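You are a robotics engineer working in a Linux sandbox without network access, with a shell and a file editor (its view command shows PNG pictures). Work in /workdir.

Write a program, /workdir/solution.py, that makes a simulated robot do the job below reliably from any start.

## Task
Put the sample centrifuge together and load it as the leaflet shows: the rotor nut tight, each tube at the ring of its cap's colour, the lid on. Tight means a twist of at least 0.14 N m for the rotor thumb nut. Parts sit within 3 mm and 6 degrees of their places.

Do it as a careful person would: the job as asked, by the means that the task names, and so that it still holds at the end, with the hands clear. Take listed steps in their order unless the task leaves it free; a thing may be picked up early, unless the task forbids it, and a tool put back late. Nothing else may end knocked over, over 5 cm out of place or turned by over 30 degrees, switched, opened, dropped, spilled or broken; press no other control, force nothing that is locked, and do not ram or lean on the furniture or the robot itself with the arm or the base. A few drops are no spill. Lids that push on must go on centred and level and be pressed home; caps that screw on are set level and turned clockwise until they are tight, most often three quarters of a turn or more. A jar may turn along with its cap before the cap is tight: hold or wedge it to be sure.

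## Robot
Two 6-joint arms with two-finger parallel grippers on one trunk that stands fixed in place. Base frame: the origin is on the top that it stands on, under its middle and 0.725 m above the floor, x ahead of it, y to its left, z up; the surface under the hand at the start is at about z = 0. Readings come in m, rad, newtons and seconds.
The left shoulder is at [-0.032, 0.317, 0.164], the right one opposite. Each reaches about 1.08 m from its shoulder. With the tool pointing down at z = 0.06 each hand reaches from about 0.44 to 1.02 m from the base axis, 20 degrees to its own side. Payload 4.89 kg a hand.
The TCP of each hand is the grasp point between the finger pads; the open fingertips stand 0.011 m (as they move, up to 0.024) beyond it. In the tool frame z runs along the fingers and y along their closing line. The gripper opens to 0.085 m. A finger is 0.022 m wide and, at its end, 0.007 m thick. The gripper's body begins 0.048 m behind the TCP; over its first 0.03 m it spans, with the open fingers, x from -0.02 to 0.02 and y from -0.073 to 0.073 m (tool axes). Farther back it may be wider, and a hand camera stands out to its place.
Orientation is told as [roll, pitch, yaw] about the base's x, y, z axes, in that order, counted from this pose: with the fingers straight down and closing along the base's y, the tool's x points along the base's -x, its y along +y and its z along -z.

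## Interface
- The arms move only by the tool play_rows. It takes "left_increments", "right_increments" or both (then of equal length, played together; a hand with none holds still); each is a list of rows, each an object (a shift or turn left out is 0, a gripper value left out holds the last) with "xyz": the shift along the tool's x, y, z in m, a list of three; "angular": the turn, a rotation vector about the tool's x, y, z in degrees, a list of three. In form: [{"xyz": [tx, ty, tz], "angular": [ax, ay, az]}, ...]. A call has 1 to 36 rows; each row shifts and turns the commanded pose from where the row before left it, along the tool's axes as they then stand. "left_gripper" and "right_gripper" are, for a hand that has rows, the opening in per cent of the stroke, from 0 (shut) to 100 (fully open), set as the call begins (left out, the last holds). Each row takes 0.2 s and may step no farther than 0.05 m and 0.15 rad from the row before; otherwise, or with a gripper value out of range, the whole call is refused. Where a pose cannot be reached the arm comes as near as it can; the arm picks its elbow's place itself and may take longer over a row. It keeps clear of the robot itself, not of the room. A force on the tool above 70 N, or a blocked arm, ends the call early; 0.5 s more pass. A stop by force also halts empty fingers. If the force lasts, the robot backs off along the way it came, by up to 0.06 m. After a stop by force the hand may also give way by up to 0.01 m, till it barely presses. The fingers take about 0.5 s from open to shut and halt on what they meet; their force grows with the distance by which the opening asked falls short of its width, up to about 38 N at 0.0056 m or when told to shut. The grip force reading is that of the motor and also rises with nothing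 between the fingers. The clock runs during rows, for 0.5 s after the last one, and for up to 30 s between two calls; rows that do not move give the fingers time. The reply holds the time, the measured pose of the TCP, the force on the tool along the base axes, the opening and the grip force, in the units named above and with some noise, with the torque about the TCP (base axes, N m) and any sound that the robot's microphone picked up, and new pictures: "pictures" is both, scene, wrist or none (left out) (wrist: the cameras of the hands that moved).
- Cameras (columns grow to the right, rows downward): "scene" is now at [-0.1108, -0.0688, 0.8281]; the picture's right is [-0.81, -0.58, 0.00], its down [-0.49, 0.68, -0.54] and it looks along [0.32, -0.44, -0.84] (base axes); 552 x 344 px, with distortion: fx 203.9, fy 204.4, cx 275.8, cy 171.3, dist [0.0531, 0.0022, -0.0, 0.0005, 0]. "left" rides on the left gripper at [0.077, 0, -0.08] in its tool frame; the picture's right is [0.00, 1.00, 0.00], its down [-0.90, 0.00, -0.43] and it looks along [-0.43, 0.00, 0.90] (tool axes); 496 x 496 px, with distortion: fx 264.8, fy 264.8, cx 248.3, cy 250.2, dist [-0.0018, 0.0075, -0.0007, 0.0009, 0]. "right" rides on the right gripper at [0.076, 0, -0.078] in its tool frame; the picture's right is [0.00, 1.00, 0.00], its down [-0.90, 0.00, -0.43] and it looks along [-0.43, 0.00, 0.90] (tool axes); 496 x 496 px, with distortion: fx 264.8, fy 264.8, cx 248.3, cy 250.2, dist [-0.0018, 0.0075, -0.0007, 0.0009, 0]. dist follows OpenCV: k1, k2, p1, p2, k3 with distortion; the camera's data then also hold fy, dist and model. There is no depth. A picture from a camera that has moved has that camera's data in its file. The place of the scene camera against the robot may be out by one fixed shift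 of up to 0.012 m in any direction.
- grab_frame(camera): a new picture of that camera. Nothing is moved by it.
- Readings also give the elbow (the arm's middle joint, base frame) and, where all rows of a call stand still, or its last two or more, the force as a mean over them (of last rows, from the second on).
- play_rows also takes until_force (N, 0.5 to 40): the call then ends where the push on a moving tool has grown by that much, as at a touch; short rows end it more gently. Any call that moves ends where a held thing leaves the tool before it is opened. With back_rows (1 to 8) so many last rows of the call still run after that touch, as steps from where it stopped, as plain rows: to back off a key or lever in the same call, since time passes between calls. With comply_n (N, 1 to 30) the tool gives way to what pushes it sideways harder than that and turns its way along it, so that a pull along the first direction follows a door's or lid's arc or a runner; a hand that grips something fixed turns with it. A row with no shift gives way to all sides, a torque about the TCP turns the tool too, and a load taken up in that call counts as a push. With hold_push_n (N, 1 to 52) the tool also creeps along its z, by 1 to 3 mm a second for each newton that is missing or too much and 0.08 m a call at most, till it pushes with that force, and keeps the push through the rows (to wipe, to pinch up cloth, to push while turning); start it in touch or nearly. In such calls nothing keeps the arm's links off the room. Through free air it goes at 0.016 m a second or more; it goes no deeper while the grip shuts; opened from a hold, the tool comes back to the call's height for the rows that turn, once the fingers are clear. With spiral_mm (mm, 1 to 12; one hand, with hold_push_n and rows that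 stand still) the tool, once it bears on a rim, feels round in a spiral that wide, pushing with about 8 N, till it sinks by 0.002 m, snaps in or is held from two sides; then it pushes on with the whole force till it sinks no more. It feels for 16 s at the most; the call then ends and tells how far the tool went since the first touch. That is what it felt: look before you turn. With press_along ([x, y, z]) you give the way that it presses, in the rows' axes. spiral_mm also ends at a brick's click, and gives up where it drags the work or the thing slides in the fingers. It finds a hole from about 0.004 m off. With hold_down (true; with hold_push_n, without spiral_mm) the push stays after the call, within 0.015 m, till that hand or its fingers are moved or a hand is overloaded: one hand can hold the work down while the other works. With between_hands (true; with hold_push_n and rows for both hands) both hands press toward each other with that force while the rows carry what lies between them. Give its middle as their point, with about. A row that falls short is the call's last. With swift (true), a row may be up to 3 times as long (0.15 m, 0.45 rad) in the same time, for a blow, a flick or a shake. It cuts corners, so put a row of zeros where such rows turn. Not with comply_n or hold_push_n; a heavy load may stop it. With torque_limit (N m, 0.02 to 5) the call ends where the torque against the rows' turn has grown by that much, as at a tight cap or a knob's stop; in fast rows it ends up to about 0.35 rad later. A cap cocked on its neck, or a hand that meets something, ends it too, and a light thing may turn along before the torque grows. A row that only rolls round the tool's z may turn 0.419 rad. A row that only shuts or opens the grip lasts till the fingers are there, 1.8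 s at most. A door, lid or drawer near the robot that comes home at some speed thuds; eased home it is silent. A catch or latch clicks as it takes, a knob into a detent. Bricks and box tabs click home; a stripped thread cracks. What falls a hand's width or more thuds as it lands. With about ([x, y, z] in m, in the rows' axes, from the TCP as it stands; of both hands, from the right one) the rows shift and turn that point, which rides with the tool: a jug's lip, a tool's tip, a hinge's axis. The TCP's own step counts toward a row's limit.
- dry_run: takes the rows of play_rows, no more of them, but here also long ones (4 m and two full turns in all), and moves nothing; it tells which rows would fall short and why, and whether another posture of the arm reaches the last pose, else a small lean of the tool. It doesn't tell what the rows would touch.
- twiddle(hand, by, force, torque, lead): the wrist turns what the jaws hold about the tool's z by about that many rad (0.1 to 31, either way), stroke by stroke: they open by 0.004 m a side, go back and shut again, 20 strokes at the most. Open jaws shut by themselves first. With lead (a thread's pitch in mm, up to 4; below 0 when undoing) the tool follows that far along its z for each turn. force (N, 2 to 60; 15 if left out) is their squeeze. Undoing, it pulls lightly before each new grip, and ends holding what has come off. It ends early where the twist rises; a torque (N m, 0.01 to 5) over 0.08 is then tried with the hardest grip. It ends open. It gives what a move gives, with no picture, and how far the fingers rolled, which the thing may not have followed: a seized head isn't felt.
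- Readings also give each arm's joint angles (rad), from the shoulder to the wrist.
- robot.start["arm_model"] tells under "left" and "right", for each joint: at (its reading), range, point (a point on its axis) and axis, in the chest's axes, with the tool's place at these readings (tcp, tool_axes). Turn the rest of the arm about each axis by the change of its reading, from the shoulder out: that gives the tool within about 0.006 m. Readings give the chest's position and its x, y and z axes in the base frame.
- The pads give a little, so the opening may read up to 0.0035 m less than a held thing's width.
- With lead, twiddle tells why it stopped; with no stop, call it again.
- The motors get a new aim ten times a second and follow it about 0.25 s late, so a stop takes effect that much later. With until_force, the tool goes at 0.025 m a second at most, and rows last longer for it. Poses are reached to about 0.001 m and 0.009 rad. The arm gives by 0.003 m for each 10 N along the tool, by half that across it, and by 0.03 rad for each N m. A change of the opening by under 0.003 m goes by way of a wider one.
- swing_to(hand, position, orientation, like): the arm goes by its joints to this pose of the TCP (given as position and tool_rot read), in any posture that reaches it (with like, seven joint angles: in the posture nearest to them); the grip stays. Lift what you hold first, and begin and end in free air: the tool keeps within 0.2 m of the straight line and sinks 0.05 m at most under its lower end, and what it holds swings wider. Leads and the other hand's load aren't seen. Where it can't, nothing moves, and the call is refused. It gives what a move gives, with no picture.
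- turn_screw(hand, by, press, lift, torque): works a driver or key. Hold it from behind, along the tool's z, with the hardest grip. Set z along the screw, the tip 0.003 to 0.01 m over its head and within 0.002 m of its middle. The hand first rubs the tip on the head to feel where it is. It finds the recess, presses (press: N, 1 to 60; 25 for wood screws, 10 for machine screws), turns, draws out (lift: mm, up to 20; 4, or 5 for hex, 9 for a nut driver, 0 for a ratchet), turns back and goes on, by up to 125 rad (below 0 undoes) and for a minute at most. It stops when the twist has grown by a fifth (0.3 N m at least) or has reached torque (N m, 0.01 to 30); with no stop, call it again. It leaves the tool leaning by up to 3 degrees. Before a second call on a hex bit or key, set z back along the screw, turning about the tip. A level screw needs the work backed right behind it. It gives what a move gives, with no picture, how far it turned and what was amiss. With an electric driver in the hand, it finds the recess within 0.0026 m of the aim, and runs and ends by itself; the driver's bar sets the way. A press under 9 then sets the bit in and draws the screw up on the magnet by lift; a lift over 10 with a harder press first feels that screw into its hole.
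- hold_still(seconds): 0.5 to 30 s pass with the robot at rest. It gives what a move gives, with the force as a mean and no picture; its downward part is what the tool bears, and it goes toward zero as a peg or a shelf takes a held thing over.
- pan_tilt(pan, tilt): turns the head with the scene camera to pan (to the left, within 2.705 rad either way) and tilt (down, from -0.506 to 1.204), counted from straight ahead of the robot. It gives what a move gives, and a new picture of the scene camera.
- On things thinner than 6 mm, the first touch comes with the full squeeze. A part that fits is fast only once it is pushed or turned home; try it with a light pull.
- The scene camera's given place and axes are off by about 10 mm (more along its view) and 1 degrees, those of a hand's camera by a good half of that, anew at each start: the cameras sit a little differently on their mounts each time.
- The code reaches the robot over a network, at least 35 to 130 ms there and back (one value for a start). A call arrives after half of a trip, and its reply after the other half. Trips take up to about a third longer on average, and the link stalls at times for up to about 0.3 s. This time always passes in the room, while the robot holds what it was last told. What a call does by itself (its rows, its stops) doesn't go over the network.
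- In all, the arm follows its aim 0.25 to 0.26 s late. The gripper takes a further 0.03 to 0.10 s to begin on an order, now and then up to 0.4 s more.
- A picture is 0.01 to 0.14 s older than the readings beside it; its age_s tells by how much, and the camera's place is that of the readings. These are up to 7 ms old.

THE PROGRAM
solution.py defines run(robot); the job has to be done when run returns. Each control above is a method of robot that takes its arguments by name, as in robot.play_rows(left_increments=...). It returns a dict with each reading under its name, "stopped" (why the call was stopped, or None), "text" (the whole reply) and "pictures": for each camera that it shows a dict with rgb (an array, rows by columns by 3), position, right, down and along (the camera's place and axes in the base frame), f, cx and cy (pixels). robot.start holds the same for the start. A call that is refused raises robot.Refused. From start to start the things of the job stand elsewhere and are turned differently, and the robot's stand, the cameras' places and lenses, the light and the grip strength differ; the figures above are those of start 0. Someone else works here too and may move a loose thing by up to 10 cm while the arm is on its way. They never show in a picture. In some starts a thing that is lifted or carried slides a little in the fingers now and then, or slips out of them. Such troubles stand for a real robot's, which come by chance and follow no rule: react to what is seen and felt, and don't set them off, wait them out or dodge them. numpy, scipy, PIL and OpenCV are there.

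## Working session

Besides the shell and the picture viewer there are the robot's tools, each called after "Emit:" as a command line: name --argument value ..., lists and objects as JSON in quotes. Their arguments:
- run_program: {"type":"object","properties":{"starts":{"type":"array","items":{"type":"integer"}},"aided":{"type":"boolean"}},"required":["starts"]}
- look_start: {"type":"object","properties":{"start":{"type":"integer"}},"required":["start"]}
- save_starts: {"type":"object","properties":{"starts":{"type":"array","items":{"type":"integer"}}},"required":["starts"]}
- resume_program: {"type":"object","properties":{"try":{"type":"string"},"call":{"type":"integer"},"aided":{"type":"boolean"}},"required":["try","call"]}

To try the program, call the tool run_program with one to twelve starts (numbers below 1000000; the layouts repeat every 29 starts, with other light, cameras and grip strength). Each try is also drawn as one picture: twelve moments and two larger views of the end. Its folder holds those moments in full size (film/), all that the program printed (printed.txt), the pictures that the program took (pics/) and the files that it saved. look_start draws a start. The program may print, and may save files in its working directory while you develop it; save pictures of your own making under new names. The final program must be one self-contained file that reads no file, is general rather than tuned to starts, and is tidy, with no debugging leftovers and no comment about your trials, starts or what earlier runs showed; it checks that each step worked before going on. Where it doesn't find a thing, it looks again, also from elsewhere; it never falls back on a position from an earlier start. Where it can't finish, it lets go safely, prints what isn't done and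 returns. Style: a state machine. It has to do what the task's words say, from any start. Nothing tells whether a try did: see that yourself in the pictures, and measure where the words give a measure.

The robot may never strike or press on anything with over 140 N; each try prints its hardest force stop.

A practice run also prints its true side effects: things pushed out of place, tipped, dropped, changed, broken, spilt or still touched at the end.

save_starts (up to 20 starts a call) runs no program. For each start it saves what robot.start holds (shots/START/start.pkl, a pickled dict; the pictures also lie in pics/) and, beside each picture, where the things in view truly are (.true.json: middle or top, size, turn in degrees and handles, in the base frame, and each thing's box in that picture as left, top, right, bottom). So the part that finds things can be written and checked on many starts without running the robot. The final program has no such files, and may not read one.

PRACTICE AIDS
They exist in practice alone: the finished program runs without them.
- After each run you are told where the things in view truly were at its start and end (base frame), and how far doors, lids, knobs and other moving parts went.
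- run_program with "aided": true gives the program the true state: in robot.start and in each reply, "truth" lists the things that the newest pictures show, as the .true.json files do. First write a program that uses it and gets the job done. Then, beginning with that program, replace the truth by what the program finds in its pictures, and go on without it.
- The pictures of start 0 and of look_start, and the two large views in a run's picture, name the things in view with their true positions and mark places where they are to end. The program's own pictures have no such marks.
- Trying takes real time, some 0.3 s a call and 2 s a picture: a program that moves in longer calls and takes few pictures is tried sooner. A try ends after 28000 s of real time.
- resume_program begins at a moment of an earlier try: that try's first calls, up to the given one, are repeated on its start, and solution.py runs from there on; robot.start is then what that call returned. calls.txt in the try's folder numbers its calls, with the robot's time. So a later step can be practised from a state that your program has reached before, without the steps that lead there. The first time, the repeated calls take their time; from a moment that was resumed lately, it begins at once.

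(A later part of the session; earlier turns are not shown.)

```bash
cd /workdir; ls; wc -l src/*.py dev/*.py; cat mk.sh; cat dev/log.py
```

```text
dev
m.png
m2.png
mk.sh
montage.py
pics
runs
shots
solution.py
src
start0
    26 src/a_head.py
   210 src/b_arm.py
   129 src/c_view.py
   142 src/ca_parts.py
   112 src/cb_fit.py
   321 src/cc_find.py
   362 src/d_room.py
   207 src/f_scout.py
   219 src/g_plan.py
   470 src/h_job.py
    19 dev/drop.py
    34 dev/e1.py
    36 dev/e40.py
    20 dev/e41.py
    29 dev/e42.py
    67 dev/e43.py
   131 dev/e44.py
     9 dev/e45.py
     6 dev/ed.py
    48 dev/fit0.py
    22 dev/h.py
    49 dev/lib.py
    38 dev/load.py
   104 dev/log.py
    15 dev/m1.py
    30 dev/m2.py
     9 dev/m3.py
    24 dev/m4.py
    34 dev/m5.py
    13 dev/m6.py
    27 dev/m7.py
    15 dev/m8.py
    18 dev/off.py
   200 dev/p.py
    13 dev/p1.py
     8 dev/show.py
     6 dev/snap.py
     3 dev/snap_.py
    31 dev/t1.py
    10 dev/t10.py
     8 dev/t11.py
    33 dev/t12.py
    22 dev/t13.py
    11 dev/t14.py
    19 dev/t15.py
    26 dev/t16.py
    33 dev/t17.py
    11 dev/t18.py
    16 dev/t19.py
    11 dev/t2.py
     6 dev/t20.py
    49 dev/t21.py
    13 dev/t22.py
    16 dev/t23.py
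    51 dev/t24.py
     9 dev/t25.py
    13 dev/t26.py
    12 dev/t27.py
    17 dev/t28.py
    10 dev/t29.py
    10 dev/t3.py
    13 dev/t4.py
    12 dev/t40.py
    12 dev/t41.py
    29 dev/t42.py
     9 dev/t43.py
    15 dev/t44.py
    11 dev/t45.py
     4 dev/t46.py
    18 dev/t5.py
    19 dev/t6.py
    26 dev/t7.py
    33 dev/t8.py
    15 dev/t9.py
    12 dev/table.py
     9 dev/truth.py
    10 dev/view.py
    15 dev/z1.py
    19 dev/z2.py
    12 dev/z3.py
  3955 total
#!/bin/bash
cd /workdir; cat $(LC_ALL=C ls src/*.py) "$@" > solution.py


import pickle, time, traceback
np.set_printoptions(precision=4, suppress=True, linewidth=200)
class Tap:
    def __init__(s, robot, out):
        s._r, s._out, s.n, s.start, s.Refused, s.t = robot, out, 0, robot.start, robot.Refused, 0
    def __getattr__(s, name):
        def call(**kw):
            rep = getattr(s._r, name)(**kw); s.n += 1; s.t = rep.get('time', s.t); s.last = rep
            if name == 'dry_run':
                s.n -= 0
                if 'short' in rep['text']: s._out.write(f"    #{s.n} dry {rep['text'][:250]}\n")
                return rep
            h = kw.get('hand') or ('left' if 'left_increments' in kw else 'right')
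            odd = [l for l in rep['text'].split('\n') if not l.startswith(('left_', 'right_', 'chest', 'head', 'time', 'truth', 'left joints', 'right joints')) and 'picture' not in l[:40] and l.strip()]
            if any(w in ' '.join(odd) for w in ('leant', 'struck', 'thud', 'heard', 'sound', 'left the', 'blocked', 'above 70')): print(f'#{s.n}', ' | '.join(odd)[:140])
            opts = {k: v for k, v in kw.items() if not k.endswith('increments') and k not in ('pictures', 'press_along')}
            s._out.write(f"    #{s.n} {h[0]} {len(kw.get(h + '_increments', []))} {opts or ''} p{np.array(rep[h + '_position'])} r{np.round(rep[h + '_tool_rot'], 3)} w{rep[h + '_width']} F{rep[h + '_force']} e{np.round(1000 * (rep[h + '_position'] - s.rig.aim[h][0]), 1)} {' | '.join(odd)[:330]}\n")
            return rep
        return call
def snapshot(job, name):
    room, rig = job.room, job.rig
    T = lambda t: t and (t.kind.name, tuple(t.place), t.score, t.colour)
    return dict(state=name, room=dict(wall=room.wall, back=room.back, clutter=room.clutter, nooks=list(room.nooks), holes=list(room.holes)), base=T(room.base), things=[T(t) for t in room.things],
                mounts=dict(rig.mounts), lenses={h: tuple(x) for h, x in rig.lenses.items()}, hands=list(job.scout.hands), steps=[(s.kind.name, s.ring) for s in job.steps],
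                rotor=job.rotor and tuple(job.rotor), colours=job.ring_colours, hand=job.hand, held=job.held and tuple(job.held), losses={k.name: list(x) for k, x in job.losses.items()}, tight=job.tight,
                plan=job.plan and (job.plan.hand, T(job.plan.thing), tuple(job.plan.pose), job.plan.direct), goal=job.goal and tuple(job.goal))
def restored(robot, S):
    K = {k.name: k for k in KINDS}; T = lambda t: t and Thing(K[t[0]], Place(*t[1]), t[2], t[3])
    robot.start['arm_model'] = S['arm_model']; robot.start['pictures'] = {h: dict(position=[0, 0, 0], right=[1, 0, 0], down=[0, 1, 0], along=[0, 0, 1]) for h in HANDS}
    job = Job(robot); room, rig = job.room, job.rig
    vars(room).update(S['room']); room.base = T(S['base']); room.things = [T(t) for t in S['things']]
    rig.mounts = S['mounts']; rig.lenses = {h: Place(*x) for h, x in S['lenses'].items()}; rig.stops = None; job.scout.hands = S['hands']
    job.steps = [Step(K[n], r) for n, r in S['steps']]; job.rotor = S['rotor'] and Place(*S['rotor']); job.ring_colours = S['colours']; job.hand = S['hand']; job.losses.update({K[n]: x for n, x in S.get('losses', {}).items()}); job.tight = S['tight']
    job.scout.bare = S['bare'].astype(np.float32) * 0.001; job.goal = S['goal'] and Pose(*S['goal'])
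    if S['plan']:
        t = T(S['plan'][1]); t = next((x for x in room.things if apart(x.xy, t.xy) < 1e-6), t); job.plan = Plan(0, S['plan'][0], t, Pose(*S['plan'][2]), S['plan'][3])
    if S['held']: job.take_up(Place(*S['held']))
    first = getattr(job, 'locate'); job.locate = lambda: State[S['state'].upper()]
    return job
SNAP = None
def hook(job, say): pass
def run(robot):
    snaps = {}
    out = open('log.txt', 'w'); tap = Tap(robot, out); job = restored(tap, SNAP) if SNAP else Job(tap); tap.rig = job.rig; views = []; now = {}
    def say(*a): out.write(' '.join(str(x) for x in a) + '\n'); out.flush()
    orig = job.rig.view_of
    def view_of(hand, reply):
        v = orig(hand, reply)
        views.append(dict(n=tap.n, hand=hand, tool=tuple(v.tool), given=tuple(v.given), opening=v.opening, mount=v.mount, state=now.get('state'), step=now.get('step'),
                          held=None if job.held is None else tuple(job.held), rotor=None if job.rotor is None else tuple(job.rotor), truth=reply.get('truth'),
                          thing=job.plan and tuple(job.plan.thing.place), picture={k: x for k, x in v.picture.items() if k != 'rgb'}, screens=v.screens))
        return v
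    job.rig.view_of = view_of
    hook(job, say)
    def wrapped(name):
        f = getattr(job, name)
        def g():
            now['state'], now['step'] = name, str(job.steps[0]) if job.steps else ''
            snaps[tap.n] = snapshot(job, name)
            say(f'{name.upper()} [{now["step"]}] #{tap.n} t={tap.t:.0f} cpu={time.process_time():.0f}')
            try: r = f()
            except Exception as e:
                say('  TROUBLE', e)
                if not isinstance(e, Trouble): print('CRASH', traceback.format_exc()[-700:])
                raise
            if name in ('search', 'inspect'): say('  cands', [(*np.round(t.xy, 4).tolist(), t.lying and round(bearing(t.place.axes[:, 2]), 2), round(t.score, 2)) for t in job.candidates()])
            if name in ('locate', 'measure', 'survey'):
                say('  wall', job.room.wall, 'base', job.room.base.place.origin, job.room.base.place.yaw, [(t.kind.name, t.colour, *np.round(t.xy, 3).tolist(), round(t.score, 2)) for t in job.room.things])
            if name == 'calibrate': say('  mounts', job.rig.mounts)
            if name == 'choose' and r is State.APPROACH: p = job.plan; say('  plan', round(p.cost, 2), p.hand, p.thing.xy, p.thing.colour, round(p.pose.yaw, 2), p.pose.pitch, p.direct)
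            return r
        return g
    for st in State:
        if st is not State.END: setattr(job, st.name.lower(), wrapped(st.name.lower()))
    G = globals(); fit0, in_hand0, is_home0 = G['fit'], G['in_hand'], G['is_home']
    last = {}
    def fit1(vs, kind, place, *a, **k):
        r = last['r'] = fit0(vs, kind, place, *a, **k); return r
    def is_home1(vs, kind, seat, colour):
        ok = is_home0(vs, kind, seat, colour); r = last['r']
        say('  home', ok, kind.name, 'd', np.round(1000 * (r.place.origin - seat.origin), 1), 'z %.3f match %.2f shown %.2f' % (seat.origin[2], r.match, r.shown)); return ok
    G['is_home'] = is_home1
    spot0 = job.scout.spot
    def spot1(view, thing):
        p = spot0(view, thing)
        say('  spot', None if p is None else (np.round(p.origin, 4).tolist(), np.round(1000 * (p.origin - thing.place.origin), 1).tolist(), round(fit0([view], thing.kind, p, np.zeros(6), reaches=(1.5,)).match, 2)))
        if p is not None and apart(p.origin, thing.place.origin) > 0.008: print(f'#{tap.n} moved', thing.kind.name, np.round(1000 * (p.origin - thing.place.origin)))
        return p
    job.scout.spot = spot1
    def in_hand1(view, kind, held):
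        now['quiet'] = True; r = in_hand0(view, kind, held); now['quiet'] = False
        d = np.round(1000 * (r.place.at(kind.hold * UP) - held.at(kind.hold * UP)), 1); turn = np.round(Rotation.from_matrix(r.place.axes @ held.axes.T).as_rotvec(), 3)
        say('  in_hand', kind.name, 'd', d, 'turn', turn, 'match %.2f' % r.match)
        if np.abs(d).max() > 2.5 or np.abs(turn).max() > 0.05: print(f'#{tap.n} slid', kind.name, d, turn[1], '%.2f' % r.match)
        return r
    G['fit'], G['in_hand'] = fit1, in_hand1
    try: job.run()
    except Exception: print(traceback.format_exc()[-900:])
    finally:
        G['fit'], G['in_hand'], G['is_home'] = fit0, in_hand0, is_home0
        say('END', tap.n, tap.t); print('calls', tap.n, 'time', tap.t, 'pics', len(views), 'cpu', round(time.process_time()))
        pickle.dump(views, open('views.pkl', 'wb')); job.scout.clearance(np.zeros((1, 2))); pickle.dump((snaps, np.minimum(job.scout.bare * 1000, 255).astype(np.uint8), robot.start['arm_model']), open('snaps.pkl', 'wb')); out.close()
```

```bash
cd /workdir; cat src/a_head.py src/b_arm.py src/c_view.py src/ca_parts.py
```

```text
"""Assemble and load the sample centrifuge with two arms.

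The leaflet's order is rotor, clamp washer, thumb nut, six buckets, six tubes, lid.
A state machine (class Job) takes each part through find, grip, carry, fit and check.
All places come from the hand cameras, whose mounts are calibrated on the rotor first.
Lengths are in metres, angles in radians.
"""
import functools
import heapq
import itertools
import math
from collections import Counter
from dataclasses import dataclass
from enum import Enum, auto
from typing import NamedTuple

import cv2
import numpy as np
from scipy.ndimage import distance_transform_edt, label, maximum_filter
from scipy.optimize import least_squares, linear_sum_assignment
from scipy.spatial.transform import Rotation

HANDS = ("left", "right")
UP = np.array([0.0, 0.0, 1.0])
NO_BALLS = np.empty((0, 4))


# ---------------------------------------------------------------- poses and arms

STROKE = 0.085
TIP = 0.0235                                    # fingertips beyond the TCP, when half shut or less
PAD = 0.011                                     # half the width of a finger
LENS = np.array([0.077, 0.0, -0.08])            # hand camera in the tool frame


class Pose(NamedTuple):
    """A tool pose with a level closing line; a positive pitch brings the camera on top."""
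    p: np.ndarray
    yaw: float = 0.0
    pitch: float = 0.0

    @property
    def axes(self):
        cy, sy = math.cos(self.yaw), math.sin(self.yaw)
        cp, sp = math.cos(self.pitch), math.sin(self.pitch)
        return np.array([[-cy * cp, -sy, -cy * sp], [-sy * cp, cy, -sy * sp], [sp, 0.0, -cp]])

    @property
    def frame(self):
        return Place(self.p, self.axes)

    def shifted(self, by):
        return self._replace(p=self.p + by)

    def at_height(self, z):
        return self._replace(p=point(self.p, z))


class Place(NamedTuple):
    """Where a thing is: its origin (of a part, the middle of its underside), and its axes as columns."""
    origin: np.ndarray
    axes: np.ndarray

    @classmethod
    def upright(cls, xy, z, yaw=0.0):
        return cls(point(xy, z), Rotation.from_rotvec(yaw * UP).as_matrix())

    @property
    def yaw(self):
        return bearing(self.axes[:, 0])

    def at(self, local):
        """Points of the part in the frame that the place is given in."""
        return np.asarray(local) @ self.axes.T + self.origin

    def within(self, frame):
        return Place((self.origin - frame.origin) @ frame.axes, frame.axes.T @ self.axes)

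    def carried_by(self, frame):
        return Place(frame.at(self.origin), frame.axes @ self.axes)

    def changed(self, change, pivot=0.0):
        """Shifted along its own axes, and turned about them at the height of the pivot."""
        axes = self.axes @ Rotation.from_rotvec(change[3:]).as_matrix()
        return Place(self.at(change[:3] + pivot * UP) - pivot * axes[:, 2], axes)


def point(xy, z):
    return np.array([xy[0], xy[1], z], float)


def heading(angle):
    return np.array([math.cos(angle), math.sin(angle), 0.0])


def bearing(vector):
    return math.atan2(vector[1], vector[0])


def wrap(angle, period=2 * math.pi):
    return (angle + period / 2) % period - period / 2


def apart(a, b):
    """Level distance between two points."""
    return math.hypot(a[0] - b[0], a[1] - b[1])


def ramp(value, low, high):
    """0 at low and 1 at high, with a straight line between."""
    return float(np.clip((value - low) / (high - low), 0, 1))


def chain(start, end, radius, count):
    """Balls (x, y, z, radius) strung along a line."""
    balls = np.empty((count, 4))
    balls[:, :3] = start + np.linspace(0, 1, count)[:, None] * np.subtract(end, start)
    balls[:, 3] = radius
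    return balls


def ball_gap(a, b):
    """The smallest gap between two sets of balls."""
    distance = np.linalg.norm(a[:, None, :3] - b[None, :, :3], axis=2)
    return float((distance - a[:, None, 3] - b[None, :, 3]).min())


def hidden(eye, points, balls):
    """Which points lie behind one of the balls, as seen from the eye."""
    rays = points - eye
    length = np.linalg.norm(rays, axis=1, keepdims=True)
    centres = balls[:, :3] - eye
    ahead = (rays / length) @ centres.T
    along = np.clip(ahead, 0, length)
    return ((centres ** 2).sum(1) - 2 * along * ahead + along ** 2 < balls[:, 3] ** 2).any(axis=1)


def placed(balls, pose):
    """Balls given in the tool frame, in the base frame."""
    return np.column_stack([balls[:, :3] @ pose.axes.T + pose.p, balls[:, 3]])


class Body(NamedTuple):
    """An arm in one pose, as balls."""
    shoulder: np.ndarray
    links: np.ndarray
    hand: np.ndarray
    fingers: np.ndarray
    roll: float
    aside: np.ndarray           # the way that the shoulder housing points

    @property
    def balls(self):
        return np.vstack(self[:4])


class Arm:
    """Inverse kinematics of one arm in its elbow-up posture. The two arms mirror each other."""
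    SHOULDER_Z, UPPER, FORE, OFFSET, WRIST, TOOL = 0.164, 0.425, 0.392, 0.134, 0.1, 0.242
    HAND = np.array([[0, 0, -0.115, 0.042], [0, 0, -0.155, 0.042], [0, 0, -0.2, 0.042],
                     [0.082, 0, -0.097, 0.027], [0.055, 0, -0.12, 0.018], [-0.04, 0, -0.095, 0.021],
                     [0, 0, -0.07, 0.024], [0, 0.04, -0.068, 0.023], [0, -0.04, -0.068, 0.023]])

    def __init__(self, name, model):
        self.side = 1.0 if name == "right" else -1.0
        self.foot = point(model["point"][0], 0.0)
        self.column = chain(self.foot + 0.03 * UP, self.foot + 0.183 * UP, 0.062, 4)

    def azimuth(self, pose):
        """Bearing and distance of the wrist from the arm's own axis."""
        wrist = pose.p - self.TOOL * pose.axes[:, 2] - self.foot
        return bearing(wrist), math.hypot(wrist[0], wrist[1])

    def body(self, pose, opening=STROKE):
        """The arm's balls in this pose, or None if the joints do not allow it."""
        axes = pose.axes
        along = axes[:, 2]
        wrist = pose.p - self.TOOL * along
        direction, radius = self.azimuth(pose)
        if radius < self.OFFSET + 0.015:
            return None
        ahead = heading(direction - self.side * math.asin(self.OFFSET / radius))
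        aside = self.side * np.array([-ahead[1], ahead[0], 0.0])
        pitching = math.hypot(along @ ahead, along[2])
        if pitching < 0.35 or along[2] > 0.05:
            return None
        stub = (-along[2] * ahead + (along @ ahead) * UP) / pitching
        hub = self.foot + self.SHOULDER_Z * UP
        knuckle = wrist - self.WRIST * stub
        out, up = (knuckle - hub) @ ahead, knuckle[2] - self.SHOULDER_Z
        span = math.hypot(out, up)
        if not 0.159 < span < 0.795:
            return None
        fold = math.acos((self.UPPER ** 2 + span ** 2 - self.FORE ** 2) / (2 * self.UPPER * span))
        lean = math.atan2(out, up) - fold
        roll = math.atan2(stub @ axes[:, 1], -stub @ axes[:, 0])
        if lean < -1.55 or abs(roll) > 2.9:
            return None
        elbow = hub + self.UPPER * (math.sin(lean) * ahead + math.cos(lean) * UP)
        shoulder = np.vstack([chain(hub + 0.04 * aside, hub + 0.158 * aside, 0.061, 4),
                              chain(hub + 0.138 * aside, elbow + 0.138 * aside, 0.052, 10)])
        links = np.vstack([chain(elbow + 0.02 * aside, elbow + 0.15 * aside, 0.07, 4),
                           chain(elbow + 0.007 * aside, knuckle - 0.127 * aside, 0.041, 10),
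                           chain(knuckle - 0.147 * aside, knuckle, 0.042, 4),
                           chain(knuckle, wrist + 0.01 * stub, 0.043, 3),
                           chain(wrist, wrist - 0.025 * along, 0.043, 2)])
        half = opening / 2
        finger = np.array([[0, half + 0.003, TIP - 0.008, 0.01], [0, half + 0.005, 0, 0.012],
                           [0, half + 0.01, -0.02, 0.015], [0, half + 0.013, -0.042, 0.02]])
        fingers = np.vstack([finger, finger * [1, -1, 1, 1]])
        return Body(shoulder, links, placed(self.HAND, pose), placed(fingers, pose), roll, aside)

    def self_gap(self, body, load):
        """Gap between the wrist, hand or load and this arm's own column and upper arm."""
        outer = np.vstack([body.links[-5:], body.hand, body.fingers, load])
        return ball_gap(outer, np.vstack([self.column, body.shoulder]))

    def sweep(self, start, end, step):
        """Poses from start to end that swing round the arm's axis instead of cutting across it."""
        ends = []
        for pose in (start, end):
            direction, radius = self.azimuth(pose)
            direction = wrap(direction)
            plane = direction - self.side * math.asin(min(1.0, self.OFFSET / radius))
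            yaw = plane + wrap(pose.yaw - plane)
            ends.append(np.array([direction, radius, pose.p[2], yaw, pose.pitch]))
        change = np.abs(ends[1] - ends[0])
        length = math.hypot(change[0] * max(ends[0][1], ends[1][1]), *change[1:3])
        count = math.ceil(max((length + self.TOOL * (change[4] + change[3] * abs(end.pitch))) / step,
                              math.hypot(*change[3:]) / (3.2 * step), 1))
        poses = []
        for direction, radius, z, yaw, pitch in np.linspace(*ends, count + 1)[1:]:
            tool = self.TOOL * Pose(UP, yaw, pitch).axes[:, 2]
            poses.append(Pose(point(self.foot + radius * heading(direction) + tool, z), yaw, pitch))
        return poses


# ---------------------------------------------------------------- pictures

def camera_of(picture):
    """The place that a picture gives for its camera."""
    u, _, vt = np.linalg.svd(np.column_stack([picture[k] for k in ("right", "down", "along")]))
    return Place(np.array(picture["position"], float), u @ vt)


def doubled_edges(tones, faint):
    """Twice the direction across the edges of a picture, as two parts of a vector that is near 1 at clear edges."""
    along_columns, along_rows = (cv2.Sobel(tones, cv2.CV_32F, *order, scale=1 / 8) for order in ((1, 0), (0, 1)))
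    real, imaginary = (along_columns ** 2 - along_rows ** 2).sum(2), (2 * along_columns * along_rows).sum(2)
    return np.array([real, imaginary]) / (np.hypot(real, imaginary) + faint)


class View:
    """A picture and its camera. mount is the camera's shift and turn from its given place."""

    def __init__(self, picture, given, mount=(0.0,) * 6, tool=None, opening=STROKE, hand=None, screens=NO_BALLS):
        self.picture, self.given, self.tool = picture, given, tool
        self.opening, self.hand, self.screens = opening, hand, screens
        self.rgb = self.balanced(np.asarray(picture["rgb"], np.float32))
        self.tones = cv2.GaussianBlur(np.sqrt(self.rgb + 0.05), (0, 0), 0.7)
        self.remount(np.array(mount))

    @staticmethod
    def balanced(rgb):
        """The picture without its colour cast, the plain grey of the bench being about 1."""
        pixels = rgb[::4, ::4].reshape(-1, 3)
        high, low = pixels.max(1), pixels.min(1)
        grey = pixels[(high > 50) & (high < 250) & (low > 0.68 * high)]
        if len(grey) < 100:
            return rgb / 128
        level = grey.mean(1, keepdims=True)
        return (rgb / (np.median(grey / level, axis=0) * np.median(level))).astype(np.float32)

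    def remount(self, mount):
        self.mount = mount
        self.eye, self.axes = self.given.changed(mount)
        self.open_to_view = self.without_gripper()

    def edges(self):
        return [cv2.GaussianBlur(part * self.open_to_view, (0, 0), 1.2) for part in doubled_edges(self.tones, 2e-4)]

    def without_gripper(self):
        """Mask of the pixels that the hand's own fingers leave free."""
        mask = np.ones(self.rgb.shape[:2], np.uint8)
        mask[:4] = 0
        if self.tool is not None:
            origin, axes = self.tool
            half = self.opening / 2
            tip = TIP - 0.0125 * max(0.0, (self.opening - 0.03) / 0.055) ** 2
            pad = [(0.0115, half - 0.0005, tip + 0.001), (0.0115, half + 0.009, tip + 0.001),
                   (0.0115, half - 0.0005, tip - 0.04), (0.014, half + 0.024, tip - 0.04)]
            knuckle = [(0.02, half - 0.002, tip - 0.042), (0.02, half + 0.028, tip - 0.042),
                       (0.02, 0.0, -0.06), (0.02, 0.08, -0.06)]
            palm = [(0.02, 0.0, -0.046), (0.02, 0.03, -0.046), (0.03, 0.0, -0.09), (0.03, 0.05, -0.09)]
            for part, side in itertools.product((pad, knuckle, palm), (1, -1)):
                corners = np.vstack([np.multiply(part, (x, side, 1)) for x in (1, -1)])
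                pixels = self.project(corners @ axes.T + origin).astype(np.int32)
                cv2.fillConvexPoly(mask, cv2.convexHull(pixels), 0)
        return cv2.erode(mask, np.ones((5, 5), np.uint8), borderValue=0)

    def project(self, points, camera=None):
        """Pixels (column, row) of points of the base frame."""
        eye, axes = camera or (self.eye, self.axes)
        local = (points - eye) @ axes
        depth = np.maximum(local[..., 2], 0.2 * np.hypot(local[..., 0], local[..., 1]) + 1e-6)
        x, y = local[..., 0] / depth, local[..., 1] / depth
        picture = self.picture
        k1, k2, p1, p2, k3 = picture.get("dist", np.zeros(5))
        r2 = np.minimum(x * x + y * y, 4.0)
        gain = 1 + r2 * (k1 + r2 * (k2 + r2 * k3))
        column = picture["f"] * (x * gain + 2 * p1 * x * y + p2 * (r2 + 2 * x * x))
        row = picture.get("fy", picture["f"]) * (y * gain + p1 * (r2 + 2 * y * y) + 2 * p2 * x * y)
        return np.stack([column + picture["cx"], row + picture["cy"]], axis=-1)

    def ground(self, pixel, z):
        """The point at height z that a pixel shows, neglecting the slight distortion."""
        picture = self.picture
        ray = self.axes @ [(pixel[0] - picture["cx"]) / picture["f"],
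                           (pixel[1] - picture["cy"]) / picture["f"], 1.0]
        return self.eye + ray * (z - self.eye[2]) / min(ray[2], -1e-3)

    def free(self, pixels):
        """Whether these pixels lie in the picture and clear of the fingers."""
        rows, columns = self.open_to_view.shape
        column = np.clip(np.rint(pixels[..., 0]), 0, columns - 1).astype(int)
        row = np.clip(np.rint(pixels[..., 1]), 0, rows - 1).astype(int)
        return self.open_to_view[row, column] > 0

    def shows(self, points):
        """Whether all of these points are in view, with no part of the robot before them."""
        return self.free(self.project(points)).all() and not hidden(self.eye, points, self.screens).any()

    def roughness(self, points):
        """The strength of the picture's edges at a two-dimensional array of points."""
        pixels = self.project(points).astype(np.float32)
        left, right, above, below = (cv2.remap(self.tones, pixels + np.float32(step), None, cv2.INTER_LINEAR)
                                     for step in ((-1.5, 0), (1.5, 0), (0, -1.5), (0, 1.5)))
        return np.sqrt(((right - left) ** 2 + (below - above) ** 2).sum(-1))

    def colours(self, points):
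        """Colours at a two-dimensional array of points, and whether each is in view."""
        pixels = self.project(points).astype(np.float32)
        return cv2.remap(self.rgb, pixels[..., 0], pixels[..., 1], cv2.INTER_LINEAR), self.free(pixels)


def grid(xs, ys, z):
    x, y = np.meshgrid(xs, ys, indexing="ij")
    return np.stack([x, y, np.full_like(x, z)], axis=-1)


def side_wall(views):
    """y of the wall at the bench's right end: where long runs of the wall's blue begin."""
    ys = np.arange(-0.3, -1.5, -0.004)
    points = grid(np.arange(-0.04, 0.58, 0.008), ys, 0.0)
    starts = []
    for view in views:
        rgb, seen = view.colours(points)
        blue = seen & (rgb[..., 0] < 0.4 * rgb[..., 2]) & (rgb[..., 2] > 0.12)
        long_run = np.lib.stride_tricks.sliding_window_view(blue, 14, axis=1).all(axis=2)
        found = ys[long_run.argmax(axis=1)[long_run.any(axis=1)]]
        if len(found) >= 8:
            starts.append(np.sort(found)[-6])
    return max(starts, default=None)



# ---------------------------------------------------------------- the parts

TOP, FOOT, HOLE, NEAR, FAR = range(5)   # a circle is the rim of a top, foot or hole, or shows toward or off the camera
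RING_PITCH = 0.047              # distance of the rotor's rings from its axis
RING_ANGLES = np.radians([90, 270, 30, 210, 150, 330])      # from the slot, in opposite pairs
COLOURS = ("red", "yellow", "blue")
ROTOR_TOP = 0.111               # z of the rings, once the rotor is on
NUT_TIGHT = 0.138               # z of the nut's underside, once it is screwed down
BENCH = (-0.1, 0.72)            # the range of x that the bench covers
HUES = {"red": (0.0, 0.25), "yellow": (0.85, 0.3), "green": (2.3, 0.35), "blue": (3.9, 0.3)}


@dataclass(frozen=True, eq=False)
class Kind:
    """A sort of part. Heights count from its underside."""
    name: str
    count: int
    radius: float
    height: float
    marks: tuple                # circles to find it by: radius, height, weight
    circles: tuple              # edges to measure it by: radius, height, side
    flanks: tuple = ()          # more of them, along its sides: radius, lower and upper height
    profile: tuple = ()         # of a part that can fall over: its circles and flanks as they show from the side
    lies: tuple = ()            # of such a part when it lies: z of the middle of its underside, and its axis's lean
    width: float = 0.0          # between the fingers
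    hold: float = 0.0           # height of the middle of the grip
    bite: float = 0.0           # how far the fingertips reach past that
    floor: float = -1.0         # height of what the fingertips must stay above
    stands: float = 0.0         # z of the underside at the start
    enters: float = 0.0         # z of the underside where it first meets its seat
    sits: float = 0.0           # z of the underside when it is home


BASE = Kind("base", 1, 0.089, 0.103,
            marks=((0.0781, 0.103, 0.35), (0.0835, 0.103, 0.35), (0.0199, 0.049, 0.3)),
            circles=((0.0779, 0.1032, TOP), (0.0832, 0.1032, TOP), (0.0198, 0.0488, TOP)))
ROTOR = Kind("rotor", 1, 0.066, 0.026,
             marks=((0.066, 0.005, 1.0),),
             circles=((0.0659, 0.0079, FAR), (0.0661, 0.0008, NEAR)),
             width=0.034, hold=0.018, bite=0.0085, floor=0.008, enters=0.154, sits=0.103)
WASHER = Kind("washer", 1, 0.016, 0.009,
              marks=((0.016, 0.009, 0.55), (0.0044, 0.009, 0.45)),
              circles=((0.0161, 0.0088, TOP), (0.0044, 0.0089, TOP), (0.016, -0.0003, NEAR)),
              width=0.0315, hold=0.005, bite=0.004, floor=0.0, enters=0.154, sits=0.129)
NUT = Kind("nut", 1, 0.016, 0.016,
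           marks=((0.0155, 0.016, 0.55), (0.0042, 0.016, 0.45)),
           circles=((0.016, 0.015, FAR), (0.0043, 0.016, TOP), (0.016, 0.0057, NEAR)),
           width=0.032, hold=0.01, bite=0.007, floor=0.0, enters=0.154, sits=0.146)
BUCKET = Kind("bucket", 6, 0.0142, 0.063,
              marks=((0.014, 0.0635, 0.5), (0.0097, 0.0635, 0.5)),
              circles=((0.0139, 0.0633, TOP), (0.0098, 0.0634, HOLE), (0.011, 0.004, NEAR)),
              flanks=((0.011, 0.005, 0.038),),
              profile=(((0.0139, 0.0633, TOP), (0.0098, 0.0634, HOLE), (0.0139, 0.053, NEAR),
                      (0.011, 0.0042, NEAR), (0.0072, 0.0, FOOT)),
                       ((0.011, 0.005, 0.048), (0.0139, 0.055, 0.0615))),
              lies=(0.0108, 1.515),
              width=0.028, hold=0.058, bite=0.009, enters=0.111, sits=0.0575)
TUBE = Kind("tube", 6, 0.01, 0.1,
            marks=((0.01, 0.1, 1.0),),
            circles=((0.0099, 0.0997, TOP), (0.01, 0.0845, NEAR), (0.0063, 0.007, NEAR)),
            flanks=((0.008, 0.035, 0.072),),
            profile=(((0.0099, 0.0997, TOP), (0.01, 0.0845, NEAR)), ((0.008, 0.018, 0.078), (0.01, 0.087, 0.098))),
            lies=(0.0078, 1.545),
            width=0.0204, hold=0.092, bite=0.012, stands=0.006, enters=0.1205, sits=0.062)
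LID = Kind("lid", 1, 0.089, 0.1,
           marks=((0.0865, 0.004, 0.4), (0.0868, 0.0735, 0.25), (0.0136, 0.1003, 0.35)),
           circles=((0.0884, 0.001, NEAR), (0.0836, 0.0077, NEAR), (0.0836, 0.001, FAR), (0.0883, 0.0077, FAR),
                    (0.0863, 0.0739, FAR), (0.0138, 0.0997, FAR)),
           width=0.028, hold=0.088, bite=0.011, floor=0.074, enters=0.103, sits=0.095)
KINDS = (BASE, ROTOR, WASHER, NUT, BUCKET, TUBE, LID)


def ring_middles():
    return np.array([point(RING_PITCH * heading(angle), 0.008) for angle in RING_ANGLES])


def circle(radius, z, count=24):
    angles = (np.arange(count) + 0.5) * 2 * math.pi / count
    return np.column_stack([radius * np.cos(angles), radius * np.sin(angles), np.full(count, z)])


def outline(kind, eye):
    """Points and tangents of a part's edges, as they show to an eye given in the part's frame."""
    points, tangents = [], []
    off_axis = math.hypot(eye[0], eye[1])
    circles, flanks = kind.circles, kind.flanks
    if kind.profile and eye[2] - kind.height < 0.45 * off_axis:
        circles, flanks = kind.profile
    for radius, z, side in circles:
        outward = circle(1.0, 0.0, 60 if radius > 0.05 else 28 if radius > 0.005 else 16)
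        rim = radius * outward + z * UP
        facing = ((eye - rim) * outward).sum(1) / np.linalg.norm(eye - rim, axis=1)
        from_above = np.full(len(rim), eye[2] - z > 0.2 * off_axis)
        shown = {TOP: from_above | (facing > 0.1), FOOT: (z - eye[2] > 0.2 * off_axis) | (facing > 0.1),
                 HOLE: from_above, NEAR: facing > 0.1, FAR: facing < 0.0}[side]
        points.append(rim[shown])
        tangents.append(np.cross(UP, outward[shown]))
    for (radius, low, high), side in itertools.product(flanks if off_axis > 0.02 else (), (1, -1)):
        foot = radius * heading(bearing(eye) + side * math.acos(radius / off_axis))
        points.append(foot + np.outer(np.linspace(low, high, 2 + int((high - low) / 0.0053)), UP))
        tangents += [UP] * len(points[-1])
    if kind is ROTOR:
        points += [middle + circle(0.018, 0.0) for middle in ring_middles()]
        tangents += [np.cross(UP, circle(1.0, 0.0))] * len(RING_ANGLES)
    if kind is BASE:
        for quarter, (tang, length) in enumerate([(0.0086, 0.003), (0.0055, 0.0062)] * 2):
            out, along = heading(quarter * math.pi / 2), heading((quarter + 1) * math.pi / 2)
            points += [tang * out + step * along + 0.127 * UP for step in np.linspace(-length, length, 8)]
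            points += [0.095 * out + side * step * along + 0.047 * UP
                       for step in np.linspace(0.068, 0.086, 5) for side in (1, -1)]
            tangents += [along] * 18
    return np.vstack(points), np.vstack(tangents)


def lying_place(kind, xy, yaw):
    """The place of a part that lies with its middle at this point and its top toward this bearing."""
    z, lean = kind.lies
    axes = Rotation.from_euler("ZY", [yaw, lean]).as_matrix()
    return Place(point(np.subtract(xy[:2], kind.height / 2 * axes[:2, 2]), z), axes)


def reversed_place(kind, place):
    return lying_place(kind, place.at(kind.height / 2 * UP), bearing(-place.axes[:, 2]))


def at_rest(kind, place):
    """The nearest place in which a part stands or lies on the bench."""
    if place.axes[2, 2] < 0.5:
        return lying_place(kind, place.at(kind.height / 2 * UP), bearing(place.axes[:, 2]))
    return Place.upright(place.origin, kind.stands, place.yaw)


def balls_of(kind, place):
    """Balls that hold a part."""
    size = min(kind.radius + 0.002, 0.022)
    rim = circle(max(kind.radius - size, 0.0), 0.0, 12 if kind.radius > size else 1)
    end = min(size, kind.height / 2) if kind.radius > size else 0.4 * min(size, kind.height)
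    levels = np.linspace(end, kind.height - end, math.ceil(kind.height / (1.5 * size)))
    middles = place.at(np.vstack([rim + level * UP for level in levels]))
    return np.column_stack([middles, np.full(len(middles), size)])
```

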